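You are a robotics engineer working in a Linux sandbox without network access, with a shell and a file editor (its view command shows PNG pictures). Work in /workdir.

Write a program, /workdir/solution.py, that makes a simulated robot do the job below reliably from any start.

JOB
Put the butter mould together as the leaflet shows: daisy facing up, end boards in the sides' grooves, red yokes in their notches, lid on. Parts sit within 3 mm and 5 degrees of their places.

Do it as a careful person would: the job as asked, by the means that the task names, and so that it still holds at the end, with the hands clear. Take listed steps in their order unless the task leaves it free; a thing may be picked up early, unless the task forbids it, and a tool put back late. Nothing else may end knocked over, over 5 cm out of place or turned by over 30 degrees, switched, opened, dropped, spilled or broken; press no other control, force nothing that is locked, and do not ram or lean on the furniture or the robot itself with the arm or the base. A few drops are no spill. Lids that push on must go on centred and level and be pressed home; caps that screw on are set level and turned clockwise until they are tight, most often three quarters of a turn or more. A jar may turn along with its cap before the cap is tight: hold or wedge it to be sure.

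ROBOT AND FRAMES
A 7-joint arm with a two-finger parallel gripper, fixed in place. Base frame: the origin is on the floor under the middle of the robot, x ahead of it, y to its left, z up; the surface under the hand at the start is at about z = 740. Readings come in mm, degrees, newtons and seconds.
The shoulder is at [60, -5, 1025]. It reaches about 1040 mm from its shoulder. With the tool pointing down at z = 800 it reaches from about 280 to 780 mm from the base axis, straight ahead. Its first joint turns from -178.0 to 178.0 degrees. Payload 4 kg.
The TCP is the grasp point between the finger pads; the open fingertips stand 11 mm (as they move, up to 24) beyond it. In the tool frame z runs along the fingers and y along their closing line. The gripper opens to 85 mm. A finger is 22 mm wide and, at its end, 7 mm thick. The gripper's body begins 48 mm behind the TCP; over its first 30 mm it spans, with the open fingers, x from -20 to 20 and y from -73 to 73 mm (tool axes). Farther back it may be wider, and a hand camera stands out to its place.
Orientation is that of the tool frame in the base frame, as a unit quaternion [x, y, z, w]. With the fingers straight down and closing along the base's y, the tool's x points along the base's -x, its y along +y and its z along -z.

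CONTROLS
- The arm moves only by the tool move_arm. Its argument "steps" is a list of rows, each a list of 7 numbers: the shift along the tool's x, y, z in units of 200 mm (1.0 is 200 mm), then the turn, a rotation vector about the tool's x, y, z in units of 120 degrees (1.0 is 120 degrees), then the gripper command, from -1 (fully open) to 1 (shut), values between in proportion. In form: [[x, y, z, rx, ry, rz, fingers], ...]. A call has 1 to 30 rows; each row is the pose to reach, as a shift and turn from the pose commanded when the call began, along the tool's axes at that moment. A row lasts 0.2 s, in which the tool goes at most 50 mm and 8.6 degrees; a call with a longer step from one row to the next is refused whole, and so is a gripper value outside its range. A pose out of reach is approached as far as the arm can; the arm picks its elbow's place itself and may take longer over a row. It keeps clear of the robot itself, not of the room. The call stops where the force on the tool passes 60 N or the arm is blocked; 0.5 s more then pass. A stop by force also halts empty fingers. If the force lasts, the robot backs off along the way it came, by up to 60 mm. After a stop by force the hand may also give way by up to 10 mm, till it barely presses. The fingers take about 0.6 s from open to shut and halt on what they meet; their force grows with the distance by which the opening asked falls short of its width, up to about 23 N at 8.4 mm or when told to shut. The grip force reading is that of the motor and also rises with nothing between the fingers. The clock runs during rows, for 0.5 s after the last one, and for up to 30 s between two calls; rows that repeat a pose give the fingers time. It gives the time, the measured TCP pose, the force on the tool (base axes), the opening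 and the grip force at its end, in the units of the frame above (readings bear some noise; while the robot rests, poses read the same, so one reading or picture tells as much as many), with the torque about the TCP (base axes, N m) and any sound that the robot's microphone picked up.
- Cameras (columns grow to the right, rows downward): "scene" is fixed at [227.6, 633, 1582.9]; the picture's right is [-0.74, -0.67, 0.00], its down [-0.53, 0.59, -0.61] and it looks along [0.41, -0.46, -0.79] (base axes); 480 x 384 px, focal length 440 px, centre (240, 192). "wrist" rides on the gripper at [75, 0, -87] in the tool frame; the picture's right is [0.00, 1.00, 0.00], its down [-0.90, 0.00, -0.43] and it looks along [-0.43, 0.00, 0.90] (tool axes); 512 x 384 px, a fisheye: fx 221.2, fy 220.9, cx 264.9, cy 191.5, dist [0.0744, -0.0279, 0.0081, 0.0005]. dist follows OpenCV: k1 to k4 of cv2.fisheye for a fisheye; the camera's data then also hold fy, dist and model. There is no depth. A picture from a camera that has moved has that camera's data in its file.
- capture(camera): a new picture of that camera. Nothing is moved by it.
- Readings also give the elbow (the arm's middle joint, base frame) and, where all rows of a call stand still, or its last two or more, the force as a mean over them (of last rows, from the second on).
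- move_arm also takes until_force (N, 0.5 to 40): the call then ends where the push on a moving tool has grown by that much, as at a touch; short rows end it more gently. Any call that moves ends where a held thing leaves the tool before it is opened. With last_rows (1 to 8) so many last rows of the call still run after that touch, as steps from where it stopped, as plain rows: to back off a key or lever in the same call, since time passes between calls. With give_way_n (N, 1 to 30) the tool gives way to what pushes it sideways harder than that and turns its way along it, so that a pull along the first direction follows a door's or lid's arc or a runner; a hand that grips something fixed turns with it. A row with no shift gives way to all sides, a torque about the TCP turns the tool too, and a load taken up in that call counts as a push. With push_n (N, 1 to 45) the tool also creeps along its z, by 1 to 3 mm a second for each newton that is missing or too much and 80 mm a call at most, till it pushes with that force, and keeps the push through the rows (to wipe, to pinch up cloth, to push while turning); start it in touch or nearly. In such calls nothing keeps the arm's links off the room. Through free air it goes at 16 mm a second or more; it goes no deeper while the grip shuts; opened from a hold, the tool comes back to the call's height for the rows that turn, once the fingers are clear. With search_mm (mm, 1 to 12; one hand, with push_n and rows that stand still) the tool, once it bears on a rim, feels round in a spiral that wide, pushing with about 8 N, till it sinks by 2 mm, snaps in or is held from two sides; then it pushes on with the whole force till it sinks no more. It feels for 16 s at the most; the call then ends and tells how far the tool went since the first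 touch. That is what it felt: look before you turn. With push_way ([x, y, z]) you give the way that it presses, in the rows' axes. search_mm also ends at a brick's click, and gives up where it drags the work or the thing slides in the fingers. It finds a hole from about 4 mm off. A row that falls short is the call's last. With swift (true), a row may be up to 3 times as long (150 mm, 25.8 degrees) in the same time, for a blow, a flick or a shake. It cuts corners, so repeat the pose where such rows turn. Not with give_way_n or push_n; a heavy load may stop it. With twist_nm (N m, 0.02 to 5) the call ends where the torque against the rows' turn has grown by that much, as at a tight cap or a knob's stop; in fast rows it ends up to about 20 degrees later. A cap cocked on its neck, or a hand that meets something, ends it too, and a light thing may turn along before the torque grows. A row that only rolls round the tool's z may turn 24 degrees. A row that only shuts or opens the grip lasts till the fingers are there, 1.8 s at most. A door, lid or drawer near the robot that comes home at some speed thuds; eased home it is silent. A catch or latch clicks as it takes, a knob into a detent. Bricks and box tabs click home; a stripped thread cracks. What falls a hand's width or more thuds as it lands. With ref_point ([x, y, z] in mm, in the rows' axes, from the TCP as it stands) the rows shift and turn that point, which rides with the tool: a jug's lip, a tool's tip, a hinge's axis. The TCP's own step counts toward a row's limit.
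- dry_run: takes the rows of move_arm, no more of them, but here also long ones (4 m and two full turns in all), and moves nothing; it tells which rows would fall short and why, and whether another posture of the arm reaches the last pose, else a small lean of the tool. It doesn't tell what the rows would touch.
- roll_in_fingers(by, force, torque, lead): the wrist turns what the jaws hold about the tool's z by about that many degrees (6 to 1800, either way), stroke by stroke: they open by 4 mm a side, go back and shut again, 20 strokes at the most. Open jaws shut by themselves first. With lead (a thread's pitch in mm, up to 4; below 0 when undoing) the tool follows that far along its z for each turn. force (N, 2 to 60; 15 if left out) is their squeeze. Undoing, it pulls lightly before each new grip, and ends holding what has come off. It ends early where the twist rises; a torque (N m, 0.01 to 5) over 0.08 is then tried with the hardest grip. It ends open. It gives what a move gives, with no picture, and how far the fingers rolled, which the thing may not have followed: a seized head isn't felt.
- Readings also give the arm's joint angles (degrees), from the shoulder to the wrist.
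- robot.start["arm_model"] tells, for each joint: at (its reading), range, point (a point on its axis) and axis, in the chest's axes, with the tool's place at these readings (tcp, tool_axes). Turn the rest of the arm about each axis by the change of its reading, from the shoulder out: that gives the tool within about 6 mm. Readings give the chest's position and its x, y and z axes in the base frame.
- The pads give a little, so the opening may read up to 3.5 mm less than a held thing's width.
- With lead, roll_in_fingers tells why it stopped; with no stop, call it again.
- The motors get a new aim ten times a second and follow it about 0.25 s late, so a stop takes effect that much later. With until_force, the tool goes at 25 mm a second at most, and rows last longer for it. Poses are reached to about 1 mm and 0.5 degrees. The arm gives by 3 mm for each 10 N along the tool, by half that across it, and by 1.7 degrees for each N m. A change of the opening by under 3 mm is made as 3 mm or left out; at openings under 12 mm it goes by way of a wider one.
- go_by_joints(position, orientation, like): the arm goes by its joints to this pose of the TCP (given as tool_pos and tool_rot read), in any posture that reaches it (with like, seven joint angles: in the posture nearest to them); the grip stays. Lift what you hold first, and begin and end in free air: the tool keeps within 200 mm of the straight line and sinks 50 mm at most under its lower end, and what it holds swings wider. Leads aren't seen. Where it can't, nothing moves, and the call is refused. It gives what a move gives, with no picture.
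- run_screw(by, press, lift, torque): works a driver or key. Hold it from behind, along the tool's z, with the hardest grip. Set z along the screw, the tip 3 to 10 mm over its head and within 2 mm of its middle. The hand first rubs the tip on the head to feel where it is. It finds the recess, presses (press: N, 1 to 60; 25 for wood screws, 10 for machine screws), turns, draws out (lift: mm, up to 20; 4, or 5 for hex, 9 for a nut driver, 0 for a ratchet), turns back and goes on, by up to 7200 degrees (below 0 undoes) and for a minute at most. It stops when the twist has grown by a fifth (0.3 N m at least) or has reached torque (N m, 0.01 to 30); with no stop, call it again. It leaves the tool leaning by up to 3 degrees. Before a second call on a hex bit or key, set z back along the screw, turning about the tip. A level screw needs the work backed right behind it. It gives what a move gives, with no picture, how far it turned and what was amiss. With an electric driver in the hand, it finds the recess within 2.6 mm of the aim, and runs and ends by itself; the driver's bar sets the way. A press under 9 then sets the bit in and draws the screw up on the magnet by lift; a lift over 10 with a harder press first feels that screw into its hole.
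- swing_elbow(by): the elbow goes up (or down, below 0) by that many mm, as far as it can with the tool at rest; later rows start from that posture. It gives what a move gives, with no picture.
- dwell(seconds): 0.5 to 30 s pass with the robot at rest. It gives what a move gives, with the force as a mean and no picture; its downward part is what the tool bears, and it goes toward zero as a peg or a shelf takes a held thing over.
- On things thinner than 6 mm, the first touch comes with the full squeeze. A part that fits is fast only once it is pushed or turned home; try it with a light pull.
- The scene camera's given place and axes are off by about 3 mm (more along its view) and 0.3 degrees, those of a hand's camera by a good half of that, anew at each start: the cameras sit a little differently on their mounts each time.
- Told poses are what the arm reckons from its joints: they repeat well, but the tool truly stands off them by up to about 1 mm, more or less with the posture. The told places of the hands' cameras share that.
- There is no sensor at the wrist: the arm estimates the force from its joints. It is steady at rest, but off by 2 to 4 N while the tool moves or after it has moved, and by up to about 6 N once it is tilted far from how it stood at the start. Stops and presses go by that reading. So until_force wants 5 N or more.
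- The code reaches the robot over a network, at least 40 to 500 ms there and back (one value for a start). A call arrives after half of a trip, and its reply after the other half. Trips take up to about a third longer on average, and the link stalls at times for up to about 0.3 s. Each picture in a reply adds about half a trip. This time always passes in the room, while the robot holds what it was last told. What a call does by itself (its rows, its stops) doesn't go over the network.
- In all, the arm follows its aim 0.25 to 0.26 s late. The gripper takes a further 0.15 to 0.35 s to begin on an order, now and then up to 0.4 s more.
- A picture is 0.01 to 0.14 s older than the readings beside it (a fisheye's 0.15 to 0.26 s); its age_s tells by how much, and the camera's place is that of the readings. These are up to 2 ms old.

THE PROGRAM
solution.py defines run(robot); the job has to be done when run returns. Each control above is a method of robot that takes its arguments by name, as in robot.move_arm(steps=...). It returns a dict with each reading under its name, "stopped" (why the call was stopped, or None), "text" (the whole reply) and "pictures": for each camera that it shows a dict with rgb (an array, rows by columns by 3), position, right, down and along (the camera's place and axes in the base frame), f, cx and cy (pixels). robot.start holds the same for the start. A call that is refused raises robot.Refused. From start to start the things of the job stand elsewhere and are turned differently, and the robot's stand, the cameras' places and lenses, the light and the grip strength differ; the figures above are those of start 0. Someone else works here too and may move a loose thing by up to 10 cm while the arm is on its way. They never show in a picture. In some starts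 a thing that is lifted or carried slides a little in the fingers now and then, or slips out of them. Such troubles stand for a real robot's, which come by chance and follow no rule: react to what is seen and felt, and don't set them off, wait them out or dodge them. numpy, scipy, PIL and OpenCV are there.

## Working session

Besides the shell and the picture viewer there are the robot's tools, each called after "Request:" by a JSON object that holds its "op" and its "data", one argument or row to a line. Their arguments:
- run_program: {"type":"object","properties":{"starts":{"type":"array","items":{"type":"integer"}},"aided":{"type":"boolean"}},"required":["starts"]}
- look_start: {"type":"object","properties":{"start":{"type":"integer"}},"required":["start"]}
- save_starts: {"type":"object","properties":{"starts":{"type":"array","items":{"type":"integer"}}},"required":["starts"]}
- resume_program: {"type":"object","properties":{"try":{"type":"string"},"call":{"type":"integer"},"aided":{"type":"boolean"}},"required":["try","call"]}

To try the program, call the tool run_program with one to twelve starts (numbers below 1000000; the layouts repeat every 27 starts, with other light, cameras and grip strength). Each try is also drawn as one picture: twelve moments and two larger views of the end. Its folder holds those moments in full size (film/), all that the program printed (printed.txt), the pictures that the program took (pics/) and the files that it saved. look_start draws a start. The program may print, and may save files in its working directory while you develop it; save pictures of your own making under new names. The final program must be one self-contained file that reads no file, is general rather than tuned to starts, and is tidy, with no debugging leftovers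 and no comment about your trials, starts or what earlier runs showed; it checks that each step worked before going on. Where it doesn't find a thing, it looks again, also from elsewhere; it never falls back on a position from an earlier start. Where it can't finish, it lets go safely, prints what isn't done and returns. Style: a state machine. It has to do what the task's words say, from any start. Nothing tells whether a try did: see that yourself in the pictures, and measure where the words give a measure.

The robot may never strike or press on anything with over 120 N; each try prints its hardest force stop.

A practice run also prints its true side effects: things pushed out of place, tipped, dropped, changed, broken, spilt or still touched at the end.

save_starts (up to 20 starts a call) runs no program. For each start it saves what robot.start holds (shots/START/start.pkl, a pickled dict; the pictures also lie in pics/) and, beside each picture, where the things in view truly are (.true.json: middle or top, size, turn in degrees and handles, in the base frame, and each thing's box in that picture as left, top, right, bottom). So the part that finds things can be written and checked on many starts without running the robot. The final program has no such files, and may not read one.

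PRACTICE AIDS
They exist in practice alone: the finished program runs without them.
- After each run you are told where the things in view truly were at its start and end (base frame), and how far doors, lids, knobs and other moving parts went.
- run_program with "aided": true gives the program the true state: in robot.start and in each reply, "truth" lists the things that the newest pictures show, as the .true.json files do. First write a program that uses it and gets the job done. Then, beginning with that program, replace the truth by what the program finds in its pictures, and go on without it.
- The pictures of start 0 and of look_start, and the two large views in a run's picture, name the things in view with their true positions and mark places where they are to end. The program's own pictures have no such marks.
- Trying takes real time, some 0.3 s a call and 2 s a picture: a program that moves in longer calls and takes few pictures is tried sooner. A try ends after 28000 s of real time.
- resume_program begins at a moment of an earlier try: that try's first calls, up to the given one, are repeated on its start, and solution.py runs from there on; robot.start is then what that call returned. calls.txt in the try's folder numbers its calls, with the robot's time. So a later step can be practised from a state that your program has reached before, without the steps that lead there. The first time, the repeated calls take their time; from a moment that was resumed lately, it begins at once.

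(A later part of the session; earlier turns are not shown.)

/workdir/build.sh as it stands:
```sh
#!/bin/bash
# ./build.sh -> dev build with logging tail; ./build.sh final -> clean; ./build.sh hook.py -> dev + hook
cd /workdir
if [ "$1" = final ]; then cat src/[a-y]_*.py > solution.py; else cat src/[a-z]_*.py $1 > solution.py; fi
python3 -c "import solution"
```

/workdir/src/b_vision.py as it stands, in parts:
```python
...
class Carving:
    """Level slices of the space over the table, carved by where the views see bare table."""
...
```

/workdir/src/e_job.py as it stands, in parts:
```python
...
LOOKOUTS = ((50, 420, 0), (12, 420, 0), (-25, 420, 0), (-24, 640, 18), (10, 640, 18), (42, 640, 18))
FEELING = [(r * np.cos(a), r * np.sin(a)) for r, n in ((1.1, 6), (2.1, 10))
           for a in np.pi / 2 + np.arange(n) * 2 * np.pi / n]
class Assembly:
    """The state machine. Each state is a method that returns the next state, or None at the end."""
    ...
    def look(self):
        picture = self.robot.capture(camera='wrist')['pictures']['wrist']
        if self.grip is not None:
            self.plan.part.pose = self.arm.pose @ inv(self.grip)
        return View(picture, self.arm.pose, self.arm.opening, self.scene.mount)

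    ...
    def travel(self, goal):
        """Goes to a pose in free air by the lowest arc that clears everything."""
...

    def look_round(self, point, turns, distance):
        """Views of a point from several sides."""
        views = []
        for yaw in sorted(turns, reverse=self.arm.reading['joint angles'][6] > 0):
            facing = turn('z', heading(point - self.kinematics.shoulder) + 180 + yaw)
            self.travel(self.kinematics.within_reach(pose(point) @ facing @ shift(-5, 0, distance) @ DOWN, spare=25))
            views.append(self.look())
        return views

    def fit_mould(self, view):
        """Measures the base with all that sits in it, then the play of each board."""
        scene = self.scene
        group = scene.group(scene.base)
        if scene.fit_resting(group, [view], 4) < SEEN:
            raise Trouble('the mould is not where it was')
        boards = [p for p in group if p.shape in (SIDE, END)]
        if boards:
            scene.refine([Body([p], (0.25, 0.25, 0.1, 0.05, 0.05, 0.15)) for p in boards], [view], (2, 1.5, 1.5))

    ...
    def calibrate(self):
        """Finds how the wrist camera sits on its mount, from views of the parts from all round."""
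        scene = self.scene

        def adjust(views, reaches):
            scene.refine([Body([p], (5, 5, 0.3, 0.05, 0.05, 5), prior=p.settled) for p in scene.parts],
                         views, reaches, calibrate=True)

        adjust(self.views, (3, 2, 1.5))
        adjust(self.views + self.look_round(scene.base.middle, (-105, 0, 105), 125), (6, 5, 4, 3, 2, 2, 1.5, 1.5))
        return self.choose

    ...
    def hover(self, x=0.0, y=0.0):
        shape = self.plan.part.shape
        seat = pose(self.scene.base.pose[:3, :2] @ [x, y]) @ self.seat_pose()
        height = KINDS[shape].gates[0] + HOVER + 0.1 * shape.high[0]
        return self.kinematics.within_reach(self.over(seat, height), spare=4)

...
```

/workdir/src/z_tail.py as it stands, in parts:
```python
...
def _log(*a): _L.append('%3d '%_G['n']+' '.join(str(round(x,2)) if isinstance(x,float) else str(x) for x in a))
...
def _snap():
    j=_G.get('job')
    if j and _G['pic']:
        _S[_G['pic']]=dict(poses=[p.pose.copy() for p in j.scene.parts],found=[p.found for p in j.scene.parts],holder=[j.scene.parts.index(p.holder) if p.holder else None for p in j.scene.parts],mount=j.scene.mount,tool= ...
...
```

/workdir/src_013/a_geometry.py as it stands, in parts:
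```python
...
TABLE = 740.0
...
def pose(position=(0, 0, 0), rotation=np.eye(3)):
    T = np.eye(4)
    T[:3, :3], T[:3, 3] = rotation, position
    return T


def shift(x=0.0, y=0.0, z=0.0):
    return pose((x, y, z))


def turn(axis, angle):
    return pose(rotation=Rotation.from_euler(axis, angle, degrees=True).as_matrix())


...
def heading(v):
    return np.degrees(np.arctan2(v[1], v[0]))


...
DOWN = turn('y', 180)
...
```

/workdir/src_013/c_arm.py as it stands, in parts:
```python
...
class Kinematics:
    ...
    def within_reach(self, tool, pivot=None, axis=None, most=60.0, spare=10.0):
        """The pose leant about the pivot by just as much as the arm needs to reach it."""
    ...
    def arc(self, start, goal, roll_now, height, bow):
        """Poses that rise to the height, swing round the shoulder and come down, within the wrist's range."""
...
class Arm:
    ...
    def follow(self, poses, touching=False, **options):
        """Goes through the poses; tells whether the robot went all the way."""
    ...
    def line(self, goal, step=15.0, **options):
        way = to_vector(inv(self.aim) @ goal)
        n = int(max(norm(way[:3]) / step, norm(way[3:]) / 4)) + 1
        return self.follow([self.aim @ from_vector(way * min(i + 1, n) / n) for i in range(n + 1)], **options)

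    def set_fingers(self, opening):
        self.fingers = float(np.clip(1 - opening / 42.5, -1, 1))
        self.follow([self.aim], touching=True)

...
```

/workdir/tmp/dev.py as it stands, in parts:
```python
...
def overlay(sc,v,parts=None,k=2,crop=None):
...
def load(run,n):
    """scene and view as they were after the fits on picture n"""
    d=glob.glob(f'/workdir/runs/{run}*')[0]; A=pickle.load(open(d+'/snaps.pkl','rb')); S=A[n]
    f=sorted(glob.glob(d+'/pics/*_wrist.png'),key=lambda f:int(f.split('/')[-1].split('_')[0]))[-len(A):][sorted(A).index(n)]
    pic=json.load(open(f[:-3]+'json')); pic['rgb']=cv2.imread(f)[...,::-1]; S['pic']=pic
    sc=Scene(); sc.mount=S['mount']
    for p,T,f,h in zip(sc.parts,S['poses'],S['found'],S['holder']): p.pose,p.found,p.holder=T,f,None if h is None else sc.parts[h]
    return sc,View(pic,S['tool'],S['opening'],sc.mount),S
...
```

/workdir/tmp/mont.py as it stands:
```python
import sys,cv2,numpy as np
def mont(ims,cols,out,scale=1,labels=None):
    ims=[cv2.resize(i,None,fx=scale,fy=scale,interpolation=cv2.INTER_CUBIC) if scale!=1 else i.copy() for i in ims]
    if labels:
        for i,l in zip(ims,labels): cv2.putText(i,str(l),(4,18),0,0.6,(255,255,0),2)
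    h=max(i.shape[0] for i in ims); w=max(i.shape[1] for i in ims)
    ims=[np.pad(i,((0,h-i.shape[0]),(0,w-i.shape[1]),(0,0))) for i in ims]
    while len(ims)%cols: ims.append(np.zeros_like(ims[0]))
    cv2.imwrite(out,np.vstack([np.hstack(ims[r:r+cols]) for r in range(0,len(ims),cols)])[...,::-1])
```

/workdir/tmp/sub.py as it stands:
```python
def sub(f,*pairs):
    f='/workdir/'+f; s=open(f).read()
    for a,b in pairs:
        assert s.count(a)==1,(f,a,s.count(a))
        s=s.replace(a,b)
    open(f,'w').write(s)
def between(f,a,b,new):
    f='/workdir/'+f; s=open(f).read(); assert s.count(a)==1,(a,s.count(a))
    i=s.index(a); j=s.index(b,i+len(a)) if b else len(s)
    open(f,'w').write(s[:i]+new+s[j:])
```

Request:
{"op": "run_program", "data": {
  "starts": [9,10,11,12,13,14,15,16,17,18,19,20],
  "aided": true
}}

```text
start 9: the program ran to its end; ended at 317 s after 178 calls; force stops 0; side effects: none; picture: runs/014_start9/film.png
truly, at the start (base frame, mm): mould base middle [716.0, 131.0, 756.0], turned 101.0 degrees; daisy plate middle [548.0, 132.0, 747.0], turned -130.0 degrees; grooved side middle [570.0, 424.0, 776.0], turned -71.0 degrees; end board middle [581.0, -60.0, 771.0], turned -124.0 degrees; locking yoke middle [420.0, 212.0, 761.0], turned 53.0 degrees; grooved side middle [626.0, 443.0, 776.0], turned -71.0 degrees; end board middle [627.0, -90.0, 771.0], turned -124.0 degrees; locking yoke middle [452.0, 398.0, 761.0], turned -96.0 degrees; mould lid middle [662.0, -237.0, 764.0], turned 149.0 degrees; wide drying stand middle [598.0, 434.0, 748.0], turned -71.0 degrees
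truly, at the end (base frame, mm): mould base middle [716.0, 131.0, 756.0], turned 101.0 degrees; daisy plate middle [716.0, 131.0, 771.0], turned 101.0 degrees; grooved side middle [749.0, 137.0, 786.0], turned 102.0 degrees; end board middle [705.0, 187.0, 789.0], turned -169.0 degrees; locking yoke middle [702.0, 206.0, 805.0], turned 11.0 degrees; grooved side middle [683.0, 123.0, 786.0], turned -78.0 degrees; end board middle [729.0, 73.0, 789.0], turned 11.0 degrees; locking yoke middle [733.0, 53.0, 805.0], turned -168.0 degrees; mould lid middle [612.0, -205.0, 764.0], turned 149.0 degrees; narrow drying stand middle [604.0, -75.0, 748.0], turned -124.0 degrees
pick: the lid is not where it was

start 10: the program ran to its end; ended at 360 s after 188 calls; force stops 0; side effects: none; picture: runs/014_start10/film.png
truly, at the start (base frame, mm): mould base middle [698.0, 221.0, 756.0], turned 112.0 degrees; daisy plate middle [669.0, -175.0, 747.0], turned -165.0 degrees; grooved side middle [587.0, 465.0, 776.0], turned -106.0 degrees; end board middle [733.0, -2.0, 771.0], turned -73.0 degrees; locking yoke middle [354.0, 459.0, 761.0], turned 127.0 degrees; grooved side middle [645.0, 449.0, 776.0], turned -106.0 degrees; end board middle [786.0, 14.0, 771.0], turned -73.0 degrees; locking yoke middle [464.0, 326.0, 761.0], turned 141.0 degrees; mould lid middle [509.0, 32.0, 764.0], turned 156.0 degrees; narrow drying stand middle [760.0, 6.0, 748.0], turned -73.0 degrees
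truly, at the end (base frame, mm): mould base middle [698.0, 221.0, 756.0], turned 112.0 degrees; grooved side middle [667.0, 208.0, 786.0], turned -68.0 degrees; locking yoke middle [727.0, 149.0, 805.0], turned -158.0 degrees; grooved side middle [730.0, 234.0, 786.0], turned 112.0 degrees; locking yoke middle [669.0, 294.0, 805.0], turned 22.0 degrees; mould lid middle [699.0, 221.0, 828.0], turned -68.0 degrees; narrow drying stand middle [759.0, 6.0, 748.0], turned -73.0 degrees
The butter mould is assembled.

start 11: the program ran to its end; ended at 372 s after 189 calls; force stops 0; side effects: none; picture: runs/014_start11/film.png
truly, at the start (base frame, mm): mould base middle [693.0, 103.0, 756.0], turned 164.0 degrees; daisy plate middle [510.0, -53.0, 747.0], turned 72.0 degrees; grooved side middle [629.0, 340.0, 776.0], turned -83.0 degrees; end board middle [745.0, -64.0, 771.0], turned -71.0 degrees; locking yoke middle [496.0, 76.0, 761.0], turned -172.0 degrees; grooved side middle [689.0, 347.0, 776.0], turned -83.0 degrees; end board middle [797.0, -46.0, 771.0], turned -71.0 degrees; locking yoke middle [442.0, 156.0, 761.0], turned -47.0 degrees; mould lid middle [589.0, -251.0, 764.0], turned -175.0 degrees
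truly, at the end (base frame, mm): mould base middle [693.0, 103.0, 756.0], turned 164.0 degrees; grooved side middle [684.0, 70.0, 786.0], turned -16.0 degrees; end board middle [638.0, 119.0, 789.0], turned -107.0 degrees; locking yoke middle [769.0, 81.0, 805.0], turned -106.0 degrees; grooved side middle [703.0, 136.0, 786.0], turned 164.0 degrees; locking yoke middle [619.0, 125.0, 805.0], turned 74.0 degrees; mould lid middle [693.0, 103.0, 828.0], turned 164.0 degrees; wide drying stand middle [659.0, 344.0, 748.0], turned -84.0 degrees; narrow drying stand middle [771.0, -55.0, 748.0], turned -71.0 degrees
The butter mould is assembled.

start 12: the program ran to its end; ended at 350 s after 198 calls; force stops 0; side effects: none; picture: runs/014_start12/film.png
truly, at the start (base frame, mm): mould base middle [612.0, 132.0, 756.0], turned 154.0 degrees; daisy plate middle [466.0, -86.0, 747.0], turned -97.0 degrees; grooved side middle [705.0, 448.0, 776.0], turned -109.0 degrees; end board middle [637.0, -18.0, 771.0], turned -123.0 degrees; locking yoke middle [555.0, 459.0, 761.0], turned -74.0 degrees; grooved side middle [762.0, 428.0, 776.0], turned -109.0 degrees; end board middle [683.0, -48.0, 771.0], turned -123.0 degrees; locking yoke middle [565.0, 266.0, 761.0], turned 176.0 degrees; mould lid middle [727.0, -266.0, 764.0], turned 109.0 degrees; narrow drying stand middle [660.0, -33.0, 748.0], turned -123.0 degrees
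truly, at the end (base frame, mm): mould base middle [612.0, 132.0, 756.0], turned 154.0 degrees; grooved side middle [596.0, 102.0, 786.0], turned -26.0 degrees; end board middle [560.0, 159.0, 790.0], turned -117.0 degrees; locking yoke middle [542.0, 167.0, 805.0], turned -117.0 degrees; grooved side middle [626.0, 163.0, 786.0], turned 154.0 degrees; locking yoke middle [681.0, 99.0, 805.0], turned -117.0 degrees; mould lid middle [612.0, 133.0, 828.0], turned 154.0 degrees; narrow drying stand middle [660.0, -33.0, 748.0], turned -123.0 degrees
The butter mould is assembled.

start 13: the program ran to its end; ended at 75 s after 23 calls; force stops 0; side effects: none; picture: runs/014_start13/film.png
truly, at the start (base frame, mm): mould base middle [681.0, 253.0, 756.0], turned -176.0 degrees; daisy plate middle [461.0, 279.0, 747.0], turned -80.0 degrees; grooved side middle [700.0, 507.0, 776.0], turned -95.0 degrees; end board middle [721.0, 1.0, 771.0], turned -77.0 degrees; locking yoke middle [452.0, 467.0, 761.0], turned -121.0 degrees; grooved side middle [760.0, 501.0, 776.0], turned -95.0 degrees; end board middle [775.0, 13.0, 771.0], turned -77.0 degrees; locking yoke middle [532.0, 381.0, 761.0], turned 92.0 degrees; mould lid middle [535.0, -19.0, 764.0], turned 112.0 degrees
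truly, at the end (base frame, mm): mould base middle [681.0, 253.0, 756.0], turned -176.0 degrees; daisy plate middle [476.0, 222.0, 747.0], turned -80.0 degrees; grooved side middle [700.0, 507.0, 776.0], turned -95.0 degrees; end board middle [721.0, 1.0, 771.0], turned -77.0 degrees; locking yoke middle [452.0, 467.0, 761.0], turned -121.0 degrees; grooved side middle [760.0, 501.0, 776.0], turned -95.0 degrees; end board middle [775.0, 13.0, 771.0], turned -77.0 degrees; locking yoke middle [532.0, 381.0, 761.0], turned 92.0 degrees; wide drying stand middle [730.0, 504.0, 748.0], turned -95.0 degrees; narrow drying stand middle [748.0, 7.0, 748.0], turned -77.0 degrees
pick: the daisy plate is not where it was

start 14: the program ran to its end; ended at 307 s after 164 calls; force stops 0; side effects: none; picture: runs/014_start14/film.png
truly, at the start (base frame, mm): mould base middle [606.0, 59.0, 756.0], turned -34.0 degrees; daisy plate middle [514.0, -223.0, 747.0], turned 152.0 degrees; grooved side middle [720.0, 400.0, 776.0], turned -99.0 degrees; end board middle [684.0, -138.0, 771.0], turned -99.0 degrees; locking yoke middle [511.0, 298.0, 761.0], turned -84.0 degrees; grooved side middle [780.0, 391.0, 776.0], turned -99.0 degrees; end board middle [739.0, -147.0, 771.0], turned -99.0 degrees; locking yoke middle [685.0, 225.0, 761.0], turned -168.0 degrees; mould lid middle [704.0, -258.0, 764.0], turned -157.0 degrees; narrow drying stand middle [711.0, -143.0, 748.0], turned -99.0 degrees
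truly, at the end (base frame, mm): mould base middle [606.0, 59.0, 756.0], turned -34.0 degrees; daisy plate middle [606.0, 60.0, 771.0], turned 146.0 degrees; grooved side middle [588.0, 31.0, 786.0], turned -34.0 degrees; end board middle [655.0, 28.0, 789.0], turned -122.0 degrees; locking yoke middle [671.0, 16.0, 805.0], turned -122.0 degrees; grooved side middle [625.0, 88.0, 786.0], turned 146.0 degrees; end board middle [558.0, 92.0, 789.0], turned 57.0 degrees; locking yoke middle [686.0, 236.0, 749.0], turned -168.0 degrees; mould lid middle [704.0, -258.0, 764.0], turned -157.0 degrees; wide drying stand middle [750.0, 396.0, 748.0], turned -100.0 degrees; leaflet middle [980.0, 56.0, 873.0], turned -103.0 degrees; narrow drying stand middle [711.0, -143.0, 748.0], turned -99.0 degrees
pick: the yoke is not between the fingers

start 15: the program ran to its end; ended at 405 s after 210 calls; force stops 0; side effects: none; picture: runs/014_start15/film.png
truly, at the start (base frame, mm): mould base middle [740.0, 156.0, 756.0], turned -143.0 degrees; daisy plate middle [520.0, 24.0, 747.0], turned -80.0 degrees; grooved side middle [647.0, 401.0, 776.0], turned -68.0 degrees; end board middle [644.0, -20.0, 771.0], turned -88.0 degrees; locking yoke middle [514.0, 413.0, 761.0], turned -136.0 degrees; grooved side middle [703.0, 424.0, 776.0], turned -68.0 degrees; end board middle [699.0, -18.0, 771.0], turned -88.0 degrees; locking yoke middle [470.0, 189.0, 761.0], turned -167.0 degrees; mould lid middle [725.0, -163.0, 764.0], turned -107.0 degrees
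truly, at the end (base frame, mm): mould base middle [740.0, 156.0, 756.0], turned -143.0 degrees; grooved side middle [760.0, 129.0, 786.0], turned 37.0 degrees; locking yoke middle [802.0, 203.0, 805.0], turned 128.0 degrees; grooved side middle [719.0, 183.0, 786.0], turned -143.0 degrees; end board middle [694.0, 120.0, 789.0], turned -52.0 degrees; locking yoke middle [678.0, 108.0, 805.0], turned 127.0 degrees; mould lid middle [740.0, 155.0, 828.0], turned -143.0 degrees; narrow drying stand middle [672.0, -19.0, 748.0], turned -88.0 degrees
The butter mould is assembled.

start 16: the program ran to its end; ended at 370 s after 187 calls; force stops 0; side effects: none; picture: runs/014_start16/film.png
truly, at the start (base frame, mm): mould base middle [730.0, 173.0, 756.0], turned 132.0 degrees; daisy plate middle [567.0, -26.0, 747.0], turned 59.0 degrees; grooved side middle [680.0, 427.0, 776.0], turned -78.0 degrees; end board middle [729.0, -68.0, 771.0], turned -58.0 degrees; locking yoke middle [549.0, 147.0, 761.0], turned -70.0 degrees; grooved side middle [739.0, 440.0, 776.0], turned -78.0 degrees; end board middle [776.0, -39.0, 771.0], turned -58.0 degrees; locking yoke middle [456.0, 315.0, 761.0], turned -27.0 degrees; mould lid middle [707.0, -285.0, 764.0], turned 99.0 degrees
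truly, at the end (base frame, mm): mould base middle [730.0, 173.0, 756.0], turned 132.0 degrees; grooved side middle [704.0, 151.0, 786.0], turned -48.0 degrees; locking yoke middle [782.0, 116.0, 805.0], turned 42.0 degrees; grooved side middle [755.0, 196.0, 786.0], turned 132.0 degrees; locking yoke middle [677.0, 231.0, 805.0], turned 42.0 degrees; mould lid middle [731.0, 173.0, 828.0], turned 132.0 degrees; narrow drying stand middle [753.0, -54.0, 748.0], turned -58.0 degrees
The butter mould is assembled.

start 17: the program ran to its end; ended at 369 s after 220 calls; force stops 0; side effects: none; picture: runs/014_start17/film.png
truly, at the start (base frame, mm): mould base middle [483.0, 254.0, 756.0], turned -179.0 degrees; daisy plate middle [456.0, -101.0, 747.0], turned -97.0 degrees; grooved side middle [628.0, 414.0, 776.0], turned -76.0 degrees; end board middle [696.0, -59.0, 771.0], turned -91.0 degrees; locking yoke middle [526.0, 402.0, 761.0], turned 122.0 degrees; grooved side middle [686.0, 429.0, 776.0], turned -76.0 degrees; end board middle [751.0, -59.0, 771.0], turned -91.0 degrees; locking yoke middle [424.0, 425.0, 761.0], turned 120.0 degrees; mould lid middle [604.0, 60.0, 764.0], turned -169.0 degrees
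truly, at the end (base frame, mm): mould base middle [483.0, 254.0, 756.0], turned -179.0 degrees; grooved side middle [484.0, 220.0, 786.0], turned 1.0 degrees; locking yoke middle [406.0, 252.0, 805.0], turned -89.0 degrees; grooved side middle [483.0, 288.0, 786.0], turned -179.0 degrees; locking yoke middle [562.0, 255.0, 805.0], turned -89.0 degrees; mould lid middle [484.0, 254.0, 828.0], turned -179.0 degrees; narrow drying stand middle [723.0, -59.0, 748.0], turned -91.0 degrees
The butter mould is assembled.

start 18: the program ran to its end; ended at 362 s after 188 calls; force stops 0; side effects: none; picture: runs/014_start18/film.png
truly, at the start (base frame, mm): mould base middle [467.0, 55.0, 756.0], turned 173.0 degrees; daisy plate middle [500.0, -150.0, 747.0], turned 27.0 degrees; grooved side middle [618.0, 333.0, 776.0], turned -100.0 degrees; end board middle [721.0, -128.0, 771.0], turned -67.0 degrees; locking yoke middle [511.0, 231.0, 761.0], turned 5.0 degrees; grooved side middle [677.0, 324.0, 776.0], turned -100.0 degrees; end board middle [771.0, -107.0, 771.0], turned -67.0 degrees; locking yoke middle [474.0, 359.0, 761.0], turned -55.0 degrees; mould lid middle [717.0, 22.0, 764.0], turned -42.0 degrees; wide drying stand middle [647.0, 328.0, 748.0], turned -100.0 degrees
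truly, at the end (base frame, mm): mould base middle [467.0, 55.0, 756.0], turned 173.0 degrees; grooved side middle [472.0, 89.0, 786.0], turned 173.0 degrees; end board middle [411.0, 62.0, 789.0], turned -98.0 degrees; locking yoke middle [390.0, 65.0, 805.0], turned -98.0 degrees; grooved side middle [463.0, 21.0, 786.0], turned -7.0 degrees; locking yoke middle [545.0, 45.0, 805.0], turned -97.0 degrees; mould lid middle [469.0, 55.0, 828.0], turned -7.0 degrees; wide drying stand middle [647.0, 329.0, 748.0], turned -100.0 degrees; narrow drying stand middle [746.0, -118.0, 748.0], turned -67.0 degrees
The butter mould is assembled.

start 19: the program ran to its end; ended at 345 s after 200 calls; force stops 0; side effects: none; picture: runs/014_start19/film.png
truly, at the start (base frame, mm): mould base middle [645.0, 180.0, 756.0], turned 28.0 degrees; daisy plate middle [407.0, 5.0, 747.0], turned 29.0 degrees; grooved side middle [605.0, 519.0, 776.0], turned -105.0 degrees; end board middle [709.0, -30.0, 771.0], turned -51.0 degrees; locking yoke middle [419.0, 164.0, 761.0], turned 94.0 degrees; grooved side middle [663.0, 503.0, 776.0], turned -105.0 degrees; end board middle [752.0, 4.0, 771.0], turned -51.0 degrees; locking yoke middle [474.0, 400.0, 761.0], turned 25.0 degrees; mould lid middle [706.0, -200.0, 764.0], turned -66.0 degrees; narrow drying stand middle [730.0, -13.0, 748.0], turned -51.0 degrees
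truly, at the end (base frame, mm): mould base middle [645.0, 180.0, 756.0], turned 28.0 degrees; grooved side middle [629.0, 210.0, 786.0], turned -152.0 degrees; locking yoke middle [713.0, 216.0, 805.0], turned 118.0 degrees; grooved side middle [660.0, 150.0, 786.0], turned 28.0 degrees; end board middle [594.0, 153.0, 789.0], turned 118.0 degrees; locking yoke middle [575.0, 144.0, 805.0], turned -62.0 degrees; mould lid middle [645.0, 180.0, 828.0], turned 28.0 degrees; narrow drying stand middle [730.0, -13.0, 748.0], turned -51.0 degrees
The butter mould is assembled.

start 20: the program ran to its end; ended at 351 s after 193 calls; force stops 0; side effects: none; picture: runs/014_start20/film.png
truly, at the start (base frame, mm): mould base middle [698.0, 185.0, 756.0], turned -167.0 degrees; daisy plate middle [474.0, 204.0, 747.0], turned -85.0 degrees; grooved side middle [689.0, 414.0, 776.0], turned -91.0 degrees; end board middle [699.0, 5.0, 771.0], turned -94.0 degrees; locking yoke middle [492.0, 333.0, 761.0], turned 115.0 degrees; grooved side middle [749.0, 413.0, 776.0], turned -91.0 degrees; end board middle [754.0, 1.0, 771.0], turned -94.0 degrees; locking yoke middle [538.0, 469.0, 761.0], turned 47.0 degrees; mould lid middle [449.0, -94.0, 764.0], turned 25.0 degrees; narrow drying stand middle [727.0, 3.0, 748.0], turned -94.0 degrees
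truly, at the end (base frame, mm): mould base middle [698.0, 185.0, 756.0], turned -167.0 degrees; grooved side middle [705.0, 152.0, 786.0], turned 13.0 degrees; end board middle [642.0, 172.0, 789.0], turned -77.0 degrees; locking yoke middle [773.0, 202.0, 805.0], turned 103.0 degrees; grooved side middle [690.0, 218.0, 786.0], turned -167.0 degrees; locking yoke middle [621.0, 167.0, 805.0], turned 103.0 degrees; mould lid middle [698.0, 185.0, 828.0], turned 13.0 degrees; narrow drying stand middle [727.0, 3.0, 748.0], turned -94.0 degrees
The butter mould is assembled.
```

```bash
cd /workdir && ./ev 014
```

```text
014_start10 survey@1 
  57 side(c0.29 l8 x1 o28 j40 -92) 
  100 end(c0.4 l8 x1 o24 j-79 8) 
  167 lid(c0.0 o46 j-28 93) finish@187 "The butter mould is assembled."
014_start11 survey@1 
  59 side(c0.1 l8 x1 o28 j73 -32) 
  100 end(c0.49 l16 x3 o24 j-78 78) 
  147 yoke(c0.19 l8 x-2 o32 j-3 71) 
  169 lid(c0.0 o46 j31 -25) [-0.9 0.1 0.4 0. -0.5 0.2]@178 finish@188 "The butter mould is assembled."
014_start12 survey@1 
  39 side(c1.64 l32 x5 o28 j61 -104) 
  58 side(c2.38 l-16 x21 o28 j-136 -29) 
  143 yoke(c5.46 l40 x8 o23 j-146 110) SINK2.5 [ 0. -2.1]@172 
  177 lid(c0.1 l8 x1 o46 j-54 -47) finish@197 "The butter mould is assembled."
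014_start13 survey@1 
  19 daisy(c0.0 o69.5 j-114 -18) "pick: the daisy plate is not where it was"
014_start14 survey@1 
  20 daisy(c0.0 o69.5 j-2 -40) [-0.3 0.3 6.7 0. 0.3 -0. ]@30 
  40 side(c1.76 l-16 x3 o28 j-123 -28) [3.9 0.1 13.4 0.1 0.3 0.3]@49 
  59 side(c2.54 l32 x23 o28 j73 -111) [-1.2 -0.2 0.6 -0.1 -0.1 0.1]@68 
  78 end(c0.0 o24 j93 55) [0.1 -0. 2.6 -0. 0.2 0. ]@93 withdraw@93 gauge@94 [0.5 -0.1 0.9 0.1 -0.3 -0. ]@96 
  111 end(c0.0 o24 j-87 47) [0.4 0.3 1.8 0.1 -0. 0.1]@122 
  157 yoke(c0.0 o32 j-7 45) "pick: the yoke is not between the fingers"
014_start15 survey@1 
  40 side(c0.59 o28 j-102 27) [-0.9 0.8 -0.5 0. -0.1 0.1]@49 
  59 side(c9.93 l24 x4 o28 r5.03 0.0 j92 42) 
  78 end(c0.0 o24 j-86 -64) gauge@87 [-0.2 0.3 -0.7 0. 0.1 0.1]@89 withdraw@94 gauge@95 [-0.5 0.3 -0.1 0.1 -0. 0.1]@97 
  112 end(c1.36 l24 x4 o24 j-115 -80) 
  134 yoke(c0.0 o32 j-12 -63) SINK2.5 [-0. -2.1]@163 
  168 yoke(c5.26 l24 x-5 o32 r0.0 1.76 j5 -78) [-0.7 0.3 0. -0.1 -0.7 0.2]@177 
  190 lid(c0.1 l8 x-1 o46 j93 27) finish@209 "The butter mould is assembled."
014_start16 survey@1 
  38 side(c1.51 l16 x3 o28 j75 126) 
  58 side(c12.94 l32 x23 o28 r6.16 0.0 j89 -94) 
  100 end(c0.1 l8 x1 o24 j-61 35) 
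  144 yoke(c0.12 l8 x2 o32 j-99 35) 
  167 lid(c0.04 o46 j-57 -63) [0.5 1. 2.2 -0.1 -0.4 1.3]@176 finish@186 "The butter mould is assembled."
014_start17 survey@1 
  57 side(c1.55 l24 x4 o28 j82 -87) 
  147 yoke(c0.0 o32 j-99 54) SINK2.5 None@182 withdraw@182 gauge@183 [-0. 0. -0.7 0. -1.1 0.2]@185 
  200 lid(c0.0 o46 j5 -30) finish@219 "The butter mould is assembled."
014_start18 survey@1 
  39 side(c0.0 o28 j50 -19) [-0.8 0.2 -0.9 -0. -0.1 0. ]@48 
  100 end(c0.1 l8 x1 o24 j-64 89) 
  168 lid(c0.0 o46 j-44 -15) finish@187 "The butter mould is assembled."
014_start19 survey@1 
  38 side(c0.41 l16 x3 o28 j40 12) 
  57 side(c2.47 l-16 x3 o28 j-139 12) 
  147 yoke(c0.0 o32 j-19 -78) SINK2.5 [-1.2 -1.7]@175 
  180 lid(c0.0 o46 j-49 11) finish@199 "The butter mould is assembled."
014_start20 survey@1 
  39 side(c2.6 l32 x23 o28 j78 -41) 
  58 side(c2.98 l-8 x1 o28 r0.48 0.0 j-121 0) 
  78 end(c0.0 o24 j86 87) [-0.6 0.1 2.2 -0. -0.3 0. ]@87 
  100 end(c3.19 l8 x-1 o24 r0.0 0.94 j92 90) 
  122 yoke(c0.0 o32 j2 86) SINK2.5 [-0. 2.1]@146 
  151 yoke(c8.48 l8 x-2 o32 r0.0 4.49 j90 91) 
  173 lid(c0.0 o46 j39 -3) finish@192 "The butter mould is assembled."
014_start9 survey@1 
  61 side(c0.12 l8 x1 o28 j76 98) 
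  81 end(c0.0 o24 j-114 4) [-0.2 -0.1 4.3 0. -0.2 -0. ]@92 
  105 end(c0.0 o24 j63 -5) gauge@114 [-0.6 0.3 -0.9 0. -0.2 0.1]@116 
  131 yoke(c0.0 o32 j22 -7) [-0.2 0.2 -1.6 0. 0.4 -0. ]@140 
  175 lid(c0.0 o46 j-10 90) "pick: the lid is not where it was"
```

```bash
cd /workdir && cp -r src src_014; ./lg 014_start14 157 999 1; ls runs/014_start14/film; python3 - <<'E'
import cv2,glob
im=cv2.imread('/workdir/runs/014_start14/film.png'); cv2.imwrite('/workdir/tmp/o.png',im[600:])
E
```

```text
157 rest base 6 0.87 [606.6 59.6 740.2] 146.19
157 MISFIT yoke [0.6 0.2] [-0.2 0.2 -0. -0.1 0.1 0.4] ERR [0.7 0. 0.2] tilt 0 est 0.2
157 STATE choose cpu 29
157 PLAN yoke [685.4 225.2 761.3] (78, 0, 44, 90) cost 0.0 lean 0 x 0 open 32 roll 0.0 0.0 j7 -7 45
157 STATE pick cpu 29
158 . move 1 296.9 [671.6, 16.4, 871.3] F [0.6, 0.3, 0.1] w 32.0 q [ 4 50 6 62 -5 68 59] 
159 . move 14 300.6 [684.9, 225.9, 828.5] F [-0.1, 0.4, 0.4] w 32.0 q [ 26 60 16 48 -15 73 -1] 
160 rest yoke 1 0.95 [684.9 224.7 740.1] 12.25
161 . move 3 302.2 [684.6, 224.6, 812.5] F [0.0, 0.0, 0.4] w 32.0 q [ 25 61 16 49 -15 71 0] 
162 . move 5 303.9 [684.8, 224.5, 797.2] F [0.2, 0.9, 0.8] w 32.0 q [ 25 62 16 50 -15 70 0] 
163 . move 1 305.4 [684.8, 224.5, 797.3] F [0.2, 0.7, 0.6] w 16.0 q [ 25 62 16 50 -15 70 0] 
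164 . move 5 306.9 [685.2, 224.9, 817.4] F [-1.2, 0.5, -0.7] w 0.0 q [ 25 61 16 49 -15 72 0] stopped in row 5: the held thing left the tool; the commanded pose is now the
164 PRINT pick: the yoke is not between the fingers
00_0s.png
01_21s.png
02_54s.png
03_78s.png
04_96s.png
05_115s.png
06_129s.png
07_163s.png
08_197s.png
09_243s.png
10_270s.png
11_307s.png
```

View /workdir/tmp/o.png

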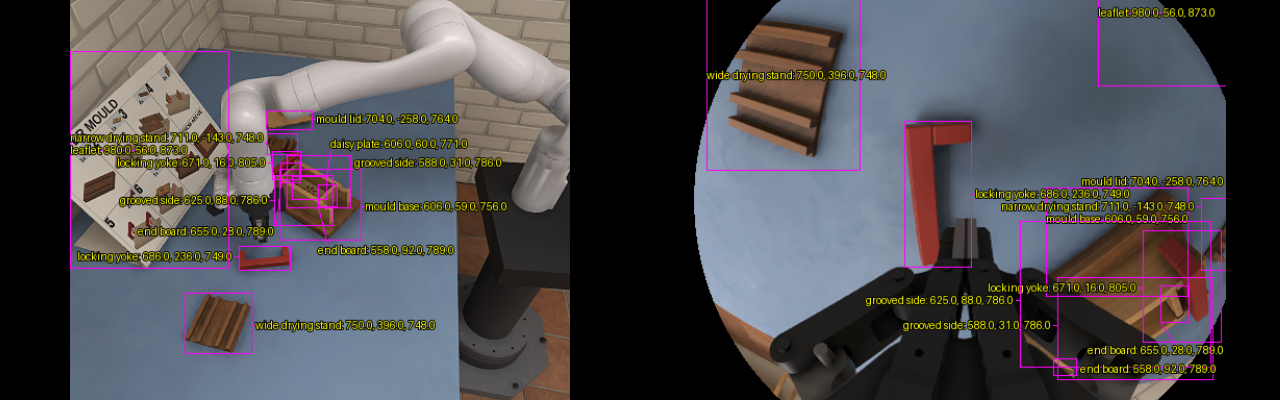

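```bash
cd /workdir/tmp && python3 - <<'E'
from sub import *
between('src/e_job.py','    def look_round(self','    def fit_mould(','''    def look_round(self, point, height):
        """Views of a point from several sides."""
        views = []
        for yaw, aside in sorted(ROUND, reverse=self.arm.reading['joint angles'][6] > 0):
            facing = pose(point) @ turn('z', heading(point - self.kinematics.shoulder) + 180 + yaw)
            tool = facing @ shift(0.5 * height - 60, aside * height, height) @ DOWN
            self.travel(self.kinematics.within_reach(tool, spare=25))
            views.append(self.look())
        return views

''')
sub('src/e_job.py',("FEELING = ","# Places to look from round a point: the tool's turn, and its step aside as a share of its height.\nROUND = ((-100, 0), (-15, -0.7), (15, 0.7), (100, -0.7))\nFEELING = "),("(-105, 0, 105), 125)","125)"))
E
cat > ../hook_drop.py <<'E'
def HOOK(j):
    rng=np.random.default_rng(int(j.robot.start['pictures']['wrist']['rgb'].sum()))
    first=int(rng.choice([0,1,2,3,4])); st={'k':0}
    def carry():
        st['k']+=1
        if st['k']<=first: return Assembly.carry(j)
        goal=j.hover(); part=j.plan.part
        path=j.kinematics.arc(j.arm.aim,goal,j.arm.reading['joint angles'][6],max(goal[2,3],j.arm.aim[2,3]+60),0)
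        f=rng.choice([0.1,0.3,0.6,0.75,1.0]); j.arm.follow(path[:max(1,int(f*len(path)))])
        j.arm.line(shift(*rng.uniform(-12,12,2))@j.arm.aim)
        j.grip=None; j.arm.set_fingers(85); part.found=False; j.seats[part]=j.plan.seat
        p=j.arm.pose[:3,3].copy(); p[2]=TABLE+20
        j.arm.line(j.kinematics.within_reach(shift(z=50)@j.arm.aim))
        _snap(); _G['state']=('drop',j.scene.parts.index(part),p); _log('DROP',part.name,f)
        j.look_round(p,170); _snap()
        return j.choose if st['k']<first+5 else None
    j.carry=carry
E
../build.sh hook_drop.py
```

```text
(no output)
```

Request:
{"op": "run_program", "data": {
  "starts": [21,22,23,24,25,26],
  "aided": true
}}

```text
start 21: the program ran to its end; ended at 128 s after 63 calls; force stops 0; side effects: none; picture: runs/015_start21/film.png
truly, at the start (base frame, mm): mould base middle [712.0, 38.0, 756.0], turned 130.0 degrees; daisy plate middle [457.0, 115.0, 747.0], turned 14.0 degrees; grooved side middle [626.0, 335.0, 776.0], turned -89.0 degrees; end board middle [639.0, -164.0, 771.0], turned -99.0 degrees; locking yoke middle [432.0, 350.0, 761.0], turned 173.0 degrees; grooved side middle [686.0, 336.0, 776.0], turned -89.0 degrees; end board middle [693.0, -173.0, 771.0], turned -99.0 degrees; locking yoke middle [508.0, 227.0, 761.0], turned 156.0 degrees; mould lid middle [763.0, -383.0, 764.0], turned 152.0 degrees
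truly, at the end (base frame, mm): mould base middle [712.0, 38.0, 756.0], turned 130.0 degrees; daisy plate middle [712.0, 38.0, 771.0], turned -49.0 degrees; grooved side middle [651.0, 317.0, 762.0], turned -89.0 degrees; end board middle [639.0, -164.0, 771.0], turned -99.0 degrees; locking yoke middle [432.0, 350.0, 761.0], turned 173.0 degrees; grooved side middle [693.0, 336.0, 776.0], turned -89.0 degrees; end board middle [693.0, -173.0, 771.0], turned -99.0 degrees; locking yoke middle [508.0, 227.0, 761.0], turned 156.0 degrees; mould lid middle [763.0, -383.0, 764.0], turned 152.0 degrees; wide drying stand middle [657.0, 335.0, 748.0], turned -89.0 degrees
pick: the side is not where it was

start 22: the program ran to its end; ended at 27 s after 13 calls; force stops 0; side effects: none; picture: runs/015_start22/film.png
truly, at the start (base frame, mm): mould base middle [685.0, 178.0, 756.0], turned 3.0 degrees; daisy plate middle [511.0, -5.0, 747.0], turned -106.0 degrees; grooved side middle [704.0, 401.0, 776.0], turned -53.0 degrees; end board middle [624.0, 26.0, 771.0], turned -116.0 degrees; locking yoke middle [337.0, 237.0, 761.0], turned 96.0 degrees; grooved side middle [752.0, 438.0, 776.0], turned -53.0 degrees; end board middle [674.0, 1.0, 771.0], turned -116.0 degrees; locking yoke middle [442.0, 151.0, 761.0], turned 121.0 degrees; mould lid middle [729.0, -243.0, 764.0], turned -26.0 degrees; narrow drying stand middle [649.0, 13.0, 748.0], turned -116.0 degrees
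truly, at the end (base frame, mm): mould base middle [685.0, 178.0, 756.0], turned 3.0 degrees; daisy plate middle [511.0, -5.0, 747.0], turned -106.0 degrees; grooved side middle [704.0, 401.0, 776.0], turned -53.0 degrees; end board middle [624.0, 26.0, 771.0], turned -116.0 degrees; locking yoke middle [337.0, 237.0, 761.0], turned 96.0 degrees; grooved side middle [752.0, 438.0, 776.0], turned -53.0 degrees; end board middle [674.0, 1.0, 771.0], turned -116.0 degrees; locking yoke middle [442.0, 151.0, 761.0], turned 121.0 degrees; mould lid middle [729.0, -243.0, 764.0], turned -26.0 degrees; wide drying stand middle [728.0, 419.0, 748.0], turned -53.0 degrees
survey: not found: wide stand, side, side

start 23: the program ran to its end; ended at 361 s after 178 calls; force stops 0; side effects: none; picture: runs/015_start23/film.png
truly, at the start (base frame, mm): mould base middle [609.0, 173.0, 756.0], turned 76.0 degrees; daisy plate middle [478.0, -57.0, 747.0], turned -153.0 degrees; grooved side middle [678.0, 422.0, 776.0], turned -91.0 degrees; end board middle [656.0, -99.0, 771.0], turned -125.0 degrees; locking yoke middle [440.0, 307.0, 761.0], turned -65.0 degrees; grooved side middle [738.0, 421.0, 776.0], turned -91.0 degrees; end board middle [701.0, -130.0, 771.0], turned -125.0 degrees; locking yoke middle [546.0, 340.0, 761.0], turned -165.0 degrees; mould lid middle [697.0, -287.0, 764.0], turned 105.0 degrees
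truly, at the end (base frame, mm): mould base middle [609.0, 173.0, 756.0], turned 76.0 degrees; daisy plate middle [608.0, 173.0, 771.0], turned -104.0 degrees; grooved side middle [641.0, 165.0, 786.0], turned 76.0 degrees; end board middle [623.0, 234.0, 779.0], turned 80.0 degrees; locking yoke middle [526.0, 219.0, 774.0], turned -53.0 degrees; grooved side middle [570.0, 183.0, 786.0], turned -104.0 degrees; end board middle [693.0, -97.0, 772.0], turned -117.0 degrees; locking yoke middle [647.0, 248.0, 806.0], turned 159.0 degrees; mould lid middle [695.0, -281.0, 764.0], turned 105.0 degrees; narrow drying stand middle [679.0, -115.0, 748.0], turned -125.0 degrees

start 24: the program ran to its end; ended at 83 s after 30 calls; force stops 0; side effects: mould print is still touched; picture: runs/015_start24/film.png
truly, at the start (base frame, mm): mould base middle [537.0, 103.0, 756.0], turned 34.0 degrees; daisy plate middle [451.0, -127.0, 747.0], turned 164.0 degrees; grooved side middle [677.0, 376.0, 776.0], turned -87.0 degrees; end board middle [690.0, -111.0, 771.0], turned -80.0 degrees; locking yoke middle [481.0, 361.0, 761.0], turned -30.0 degrees; grooved side middle [737.0, 378.0, 776.0], turned -87.0 degrees; end board middle [744.0, -102.0, 771.0], turned -80.0 degrees; locking yoke middle [562.0, 273.0, 761.0], turned -18.0 degrees; mould lid middle [722.0, -318.0, 764.0], turned -93.0 degrees; narrow drying stand middle [717.0, -107.0, 748.0], turned -80.0 degrees
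truly, at the end (base frame, mm): mould base middle [520.0, 48.0, 756.0], turned 30.0 degrees; daisy plate middle [537.0, 103.0, 795.0], turned -146.0 degrees; grooved side middle [677.0, 376.0, 776.0], turned -87.0 degrees; end board middle [690.0, -111.0, 771.0], turned -80.0 degrees; locking yoke middle [481.0, 361.0, 761.0], turned -30.0 degrees; grooved side middle [737.0, 378.0, 776.0], turned -87.0 degrees; end board middle [744.0, -102.0, 771.0], turned -80.0 degrees; locking yoke middle [562.0, 273.0, 761.0], turned -18.0 degrees; mould lid middle [722.0, -318.0, 764.0], turned -93.0 degrees; narrow drying stand middle [717.0, -107.0, 748.0], turned -80.0 degrees; wide drying stand middle [707.0, 377.0, 748.0], turned -87.0 degrees; leaflet middle [935.0, 236.0, 873.0], turned -105.0 degrees
align: the mould is not where it was

start 25: the program ran to its end; ended at 27 s after 13 calls; force stops 0; side effects: none; picture: runs/015_start25/film.png
truly, at the start (base frame, mm): mould base middle [634.0, 185.0, 756.0], turned -26.0 degrees; daisy plate middle [405.0, 66.0, 747.0], turned -57.0 degrees; grooved side middle [661.0, 476.0, 776.0], turned -61.0 degrees; end board middle [628.0, 11.0, 771.0], turned -111.0 degrees; locking yoke middle [430.0, 501.0, 761.0], turned 66.0 degrees; grooved side middle [713.0, 505.0, 776.0], turned -61.0 degrees; end board middle [679.0, -8.0, 771.0], turned -111.0 degrees; locking yoke middle [535.0, 500.0, 761.0], turned -94.0 degrees; mould lid middle [615.0, -106.0, 764.0], turned -2.0 degrees; narrow drying stand middle [654.0, 2.0, 748.0], turned -111.0 degrees
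truly, at the end (base frame, mm): mould base middle [634.0, 185.0, 756.0], turned -26.0 degrees; daisy plate middle [405.0, 66.0, 747.0], turned -57.0 degrees; grooved side middle [661.0, 476.0, 776.0], turned -61.0 degrees; end board middle [628.0, 11.0, 771.0], turned -111.0 degrees; locking yoke middle [430.0, 501.0, 761.0], turned 66.0 degrees; grooved side middle [713.0, 505.0, 776.0], turned -61.0 degrees; end board middle [679.0, -8.0, 771.0], turned -111.0 degrees; locking yoke middle [535.0, 500.0, 761.0], turned -94.0 degrees; mould lid middle [615.0, -106.0, 764.0], turned -2.0 degrees; wide drying stand middle [687.0, 491.0, 748.0], turned -61.0 degrees
survey: not found: wide stand, side, side

start 26: the program ran to its end; ended at 254 s after 119 calls; force stops 0; side effects: none; picture: runs/015_start26/film.png
truly, at the start (base frame, mm): mould base middle [713.0, 127.0, 756.0], turned -116.0 degrees; daisy plate middle [544.0, 88.0, 747.0], turned -120.0 degrees; grooved side middle [732.0, 419.0, 776.0], turned -103.0 degrees; end board middle [563.0, -73.0, 771.0], turned -76.0 degrees; locking yoke middle [526.0, 307.0, 761.0], turned 47.0 degrees; grooved side middle [791.0, 405.0, 776.0], turned -103.0 degrees; end board middle [616.0, -60.0, 771.0], turned -76.0 degrees; locking yoke middle [586.0, 454.0, 761.0], turned -8.0 degrees; mould lid middle [580.0, -234.0, 764.0], turned 61.0 degrees; narrow drying stand middle [589.0, -67.0, 748.0], turned -76.0 degrees
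truly, at the end (base frame, mm): mould base middle [712.0, 127.0, 756.0], turned -116.0 degrees; daisy plate middle [699.0, 135.0, 774.0], turned -116.0 degrees; grooved side middle [739.0, 363.0, 798.0], turned -131.0 degrees; end board middle [795.0, 101.0, 758.0], turned -26.0 degrees; locking yoke middle [526.0, 307.0, 761.0], turned 47.0 degrees; grooved side middle [770.0, 419.0, 762.0], turned -102.0 degrees; end board middle [705.0, -136.0, 744.0], turned -172.0 degrees; locking yoke middle [586.0, 454.0, 761.0], turned -8.0 degrees; mould lid middle [580.0, -234.0, 764.0], turned 61.0 degrees; narrow drying stand middle [589.0, -67.0, 748.0], turned -76.0 degrees; leaflet middle [942.0, 55.0, 873.0], turned -97.0 degrees
```

```bash
cd /workdir; ./lg 015_start22 | grep 'wide\|base'; ./lg 015_start25 | grep 'wide\|base'; for d in runs/013* runs/014*; do echo -n "${d#runs/0}: "; awk '$2=="rest" && $1<16 {k=$3; v=($4~/^[0-9]/)?$5:$6; if(v>m[k])m[k]=v} END{for(k in m) printf "%s %s ",k,m[k]; print ""}' $d/log.txt; done; cd tmp; python3 - <<'E'
from dev import *
ims=[]
for run in ('015_start22','015_start25'):
  for n in (3,11,13):
    sc,v,S=load(run,13); _,v,_=load(run,n); ims.append(overlay(sc,v,sc.parts,1.3,(0,280,70,450)))
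mont(ims,3,'o.png')
E
```

```text
 13 rest base 1 0.86 [684.5 176. 739.9] 2.51
 13 rest base 1 0.63 [668.7 175.3 739.8] 2.44
 13 rest base 1 0.64 [697.2 176.5 739.6] 2.56
 13 rest wide stand 3 0.48 [725.9 416.3 739. ] 126.88
 13 rest wide stand 3 0.2 [749.1 426.3 740. ] 107.66
 13 rest wide stand 3 0.06 [ 751.2 -256.3 740. ] 157.07
 13 PRINT survey: not found: wide stand, side, side
 13 rest base 1 0.93 [632.1 184.8 739.2] 153.75
 13 rest base 1 0.53 [619.2 190.8 739.6] 153.81
 13 rest base 1 0.61 [645. 178.4 739.3] 153.76
 13 rest wide stand 3 0.1 [ 599.7 -108.1 739.9] -1.56
 13 rest wide stand 3 0.08 [ 630. -109.2 739.8] -2.54
 13 rest wide stand 3 0.08 [686.5 489.8 740.2] 28.69
 13 PRINT survey: not found: wide stand, side, side
13_start0: yoke 0.9 narrow 0.76 daisy 0.92 base 0.95 lid 0.76 wide 0.73 
13_start2: yoke 0.94 narrow 0.8 daisy 0.96 base 0.96 lid 0.75 wide 0.73 
13_start3: yoke 0.79 narrow 0.71 daisy 0.74 base 0.95 lid 0.66 wide 0.61 
13_start4: yoke 0.68 narrow 0.66 daisy 0.9 base 0.85 lid 0.75 wide 0.59 
13_start5: yoke 0.82 narrow 0.72 daisy 0.87 base 0.78 lid 0.63 wide 0.63 
13_start6: yoke 0.62 narrow 0.75 daisy 0.99 base 0.67 lid 0.78 wide 0.59 
13_start7: yoke 0.9 narrow 0.86 daisy 0.92 base 0.94 lid 0.82 wide 0.71 
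13_start8: yoke 0.83 narrow 0.71 daisy 0.92 base 0.88 lid 0.8 wide 0.6 
14_start10: yoke 0.89 narrow 0.76 daisy 0.97 base 0.96 lid 0.77 wide 0.7 
14_start11: yoke 0.98 narrow 0.78 daisy 0.95 base 0.94 lid 0.84 wide 0.67 
14_start12: yoke 0.86 narrow 0.79 daisy 0.91 base 0.94 lid 0.87 wide 0.67 
14_start13: yoke 0.92 narrow 0.7 daisy 0.86 base 0.85 lid 0.7 wide 0.67 
14_start14: yoke 0.79 narrow 0.64 daisy 0.89 base 0.98 lid 0.75 wide 0.7 
14_start15: yoke 0.87 narrow 0.7 daisy 0.93 base 1.0 lid 0.84 wide 0.69 
14_start16: yoke 0.77 narrow 0.76 daisy 0.92 base 0.9 lid 0.84 wide 0.69 
14_start17: yoke 0.82 narrow 0.58 daisy 0.84 base 0.93 lid 0.84 wide 0.71 
14_start18: yoke 0.85 narrow 0.74 daisy 0.89 base 0.94 lid 0.88 wide 0.67 
14_start19: yoke 0.86 narrow 0.68 daisy 0.95 base 0.95 lid 0.86 wide 0.64 
14_start20: yoke 0.65 narrow 0.61 daisy 0.69 base 0.74 lid 0.68 wide 0.63 
14_start9: yoke 0.81 narrow 0.62 daisy 0.78 base 0.73 lid 0.62 wide 0.66 
```

View /workdir/tmp/o.png

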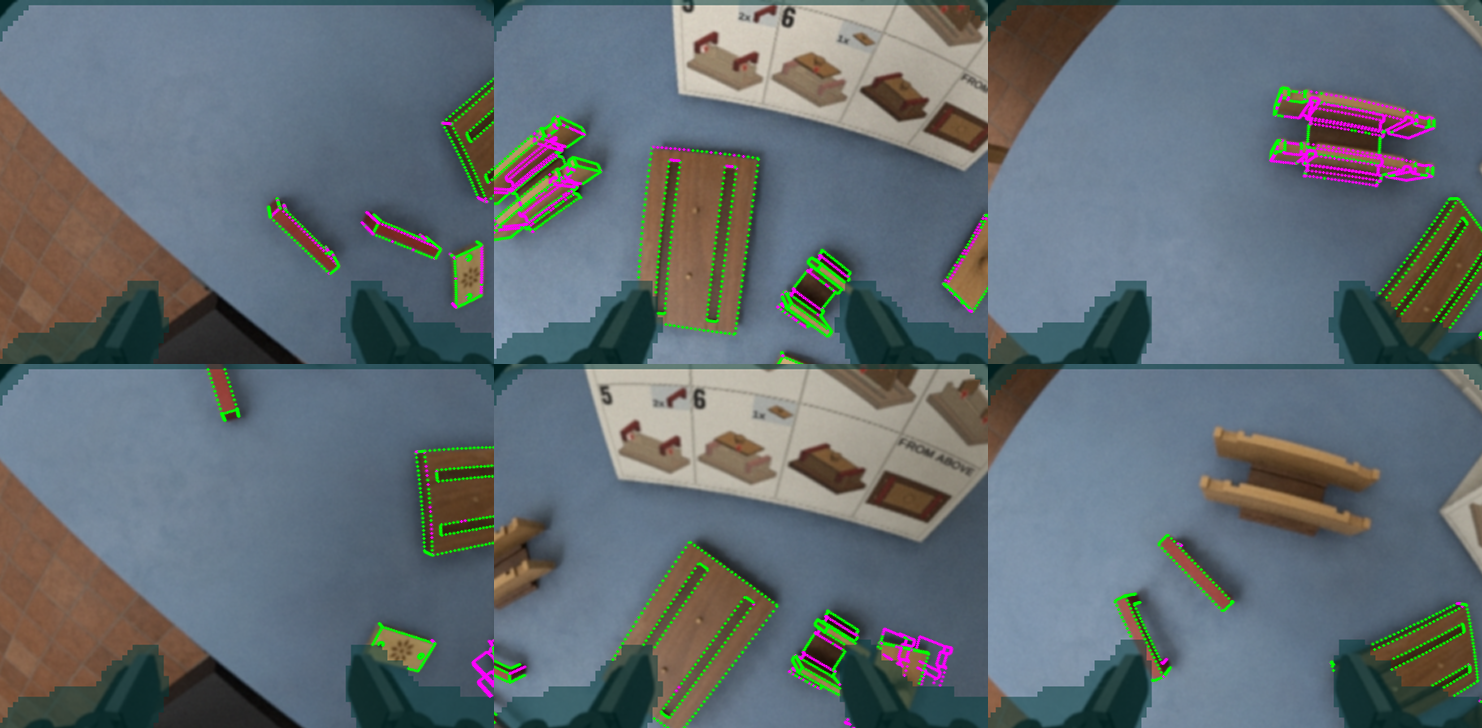

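```bash
cd /workdir/tmp; python3 - <<'E'
from dev import *
run='015_start25'
V=[load(run,n)[1] for n in (3,5,7,9,11,13)]
c=Carving(V)
ims=[(np.dstack([c.wood[i],c.wood[i]*0.7+c.red[i]*0,c.free[i]*0.6])*255).astype(np.uint8)[::-1,::-1][:,:480] for i in (0,2,4)]
for v in V:
    m=v.colours; im=v.image.clip(0,255).astype(np.uint8)//2; im[m[...,1]]+=np.uint8([0,0,100]); im[m[...,2]]+=np.uint8([100,100,0]); ims.append(im[:300,16:496])
mont(ims,3,'o.png')
E
```

```text
(no output)
```

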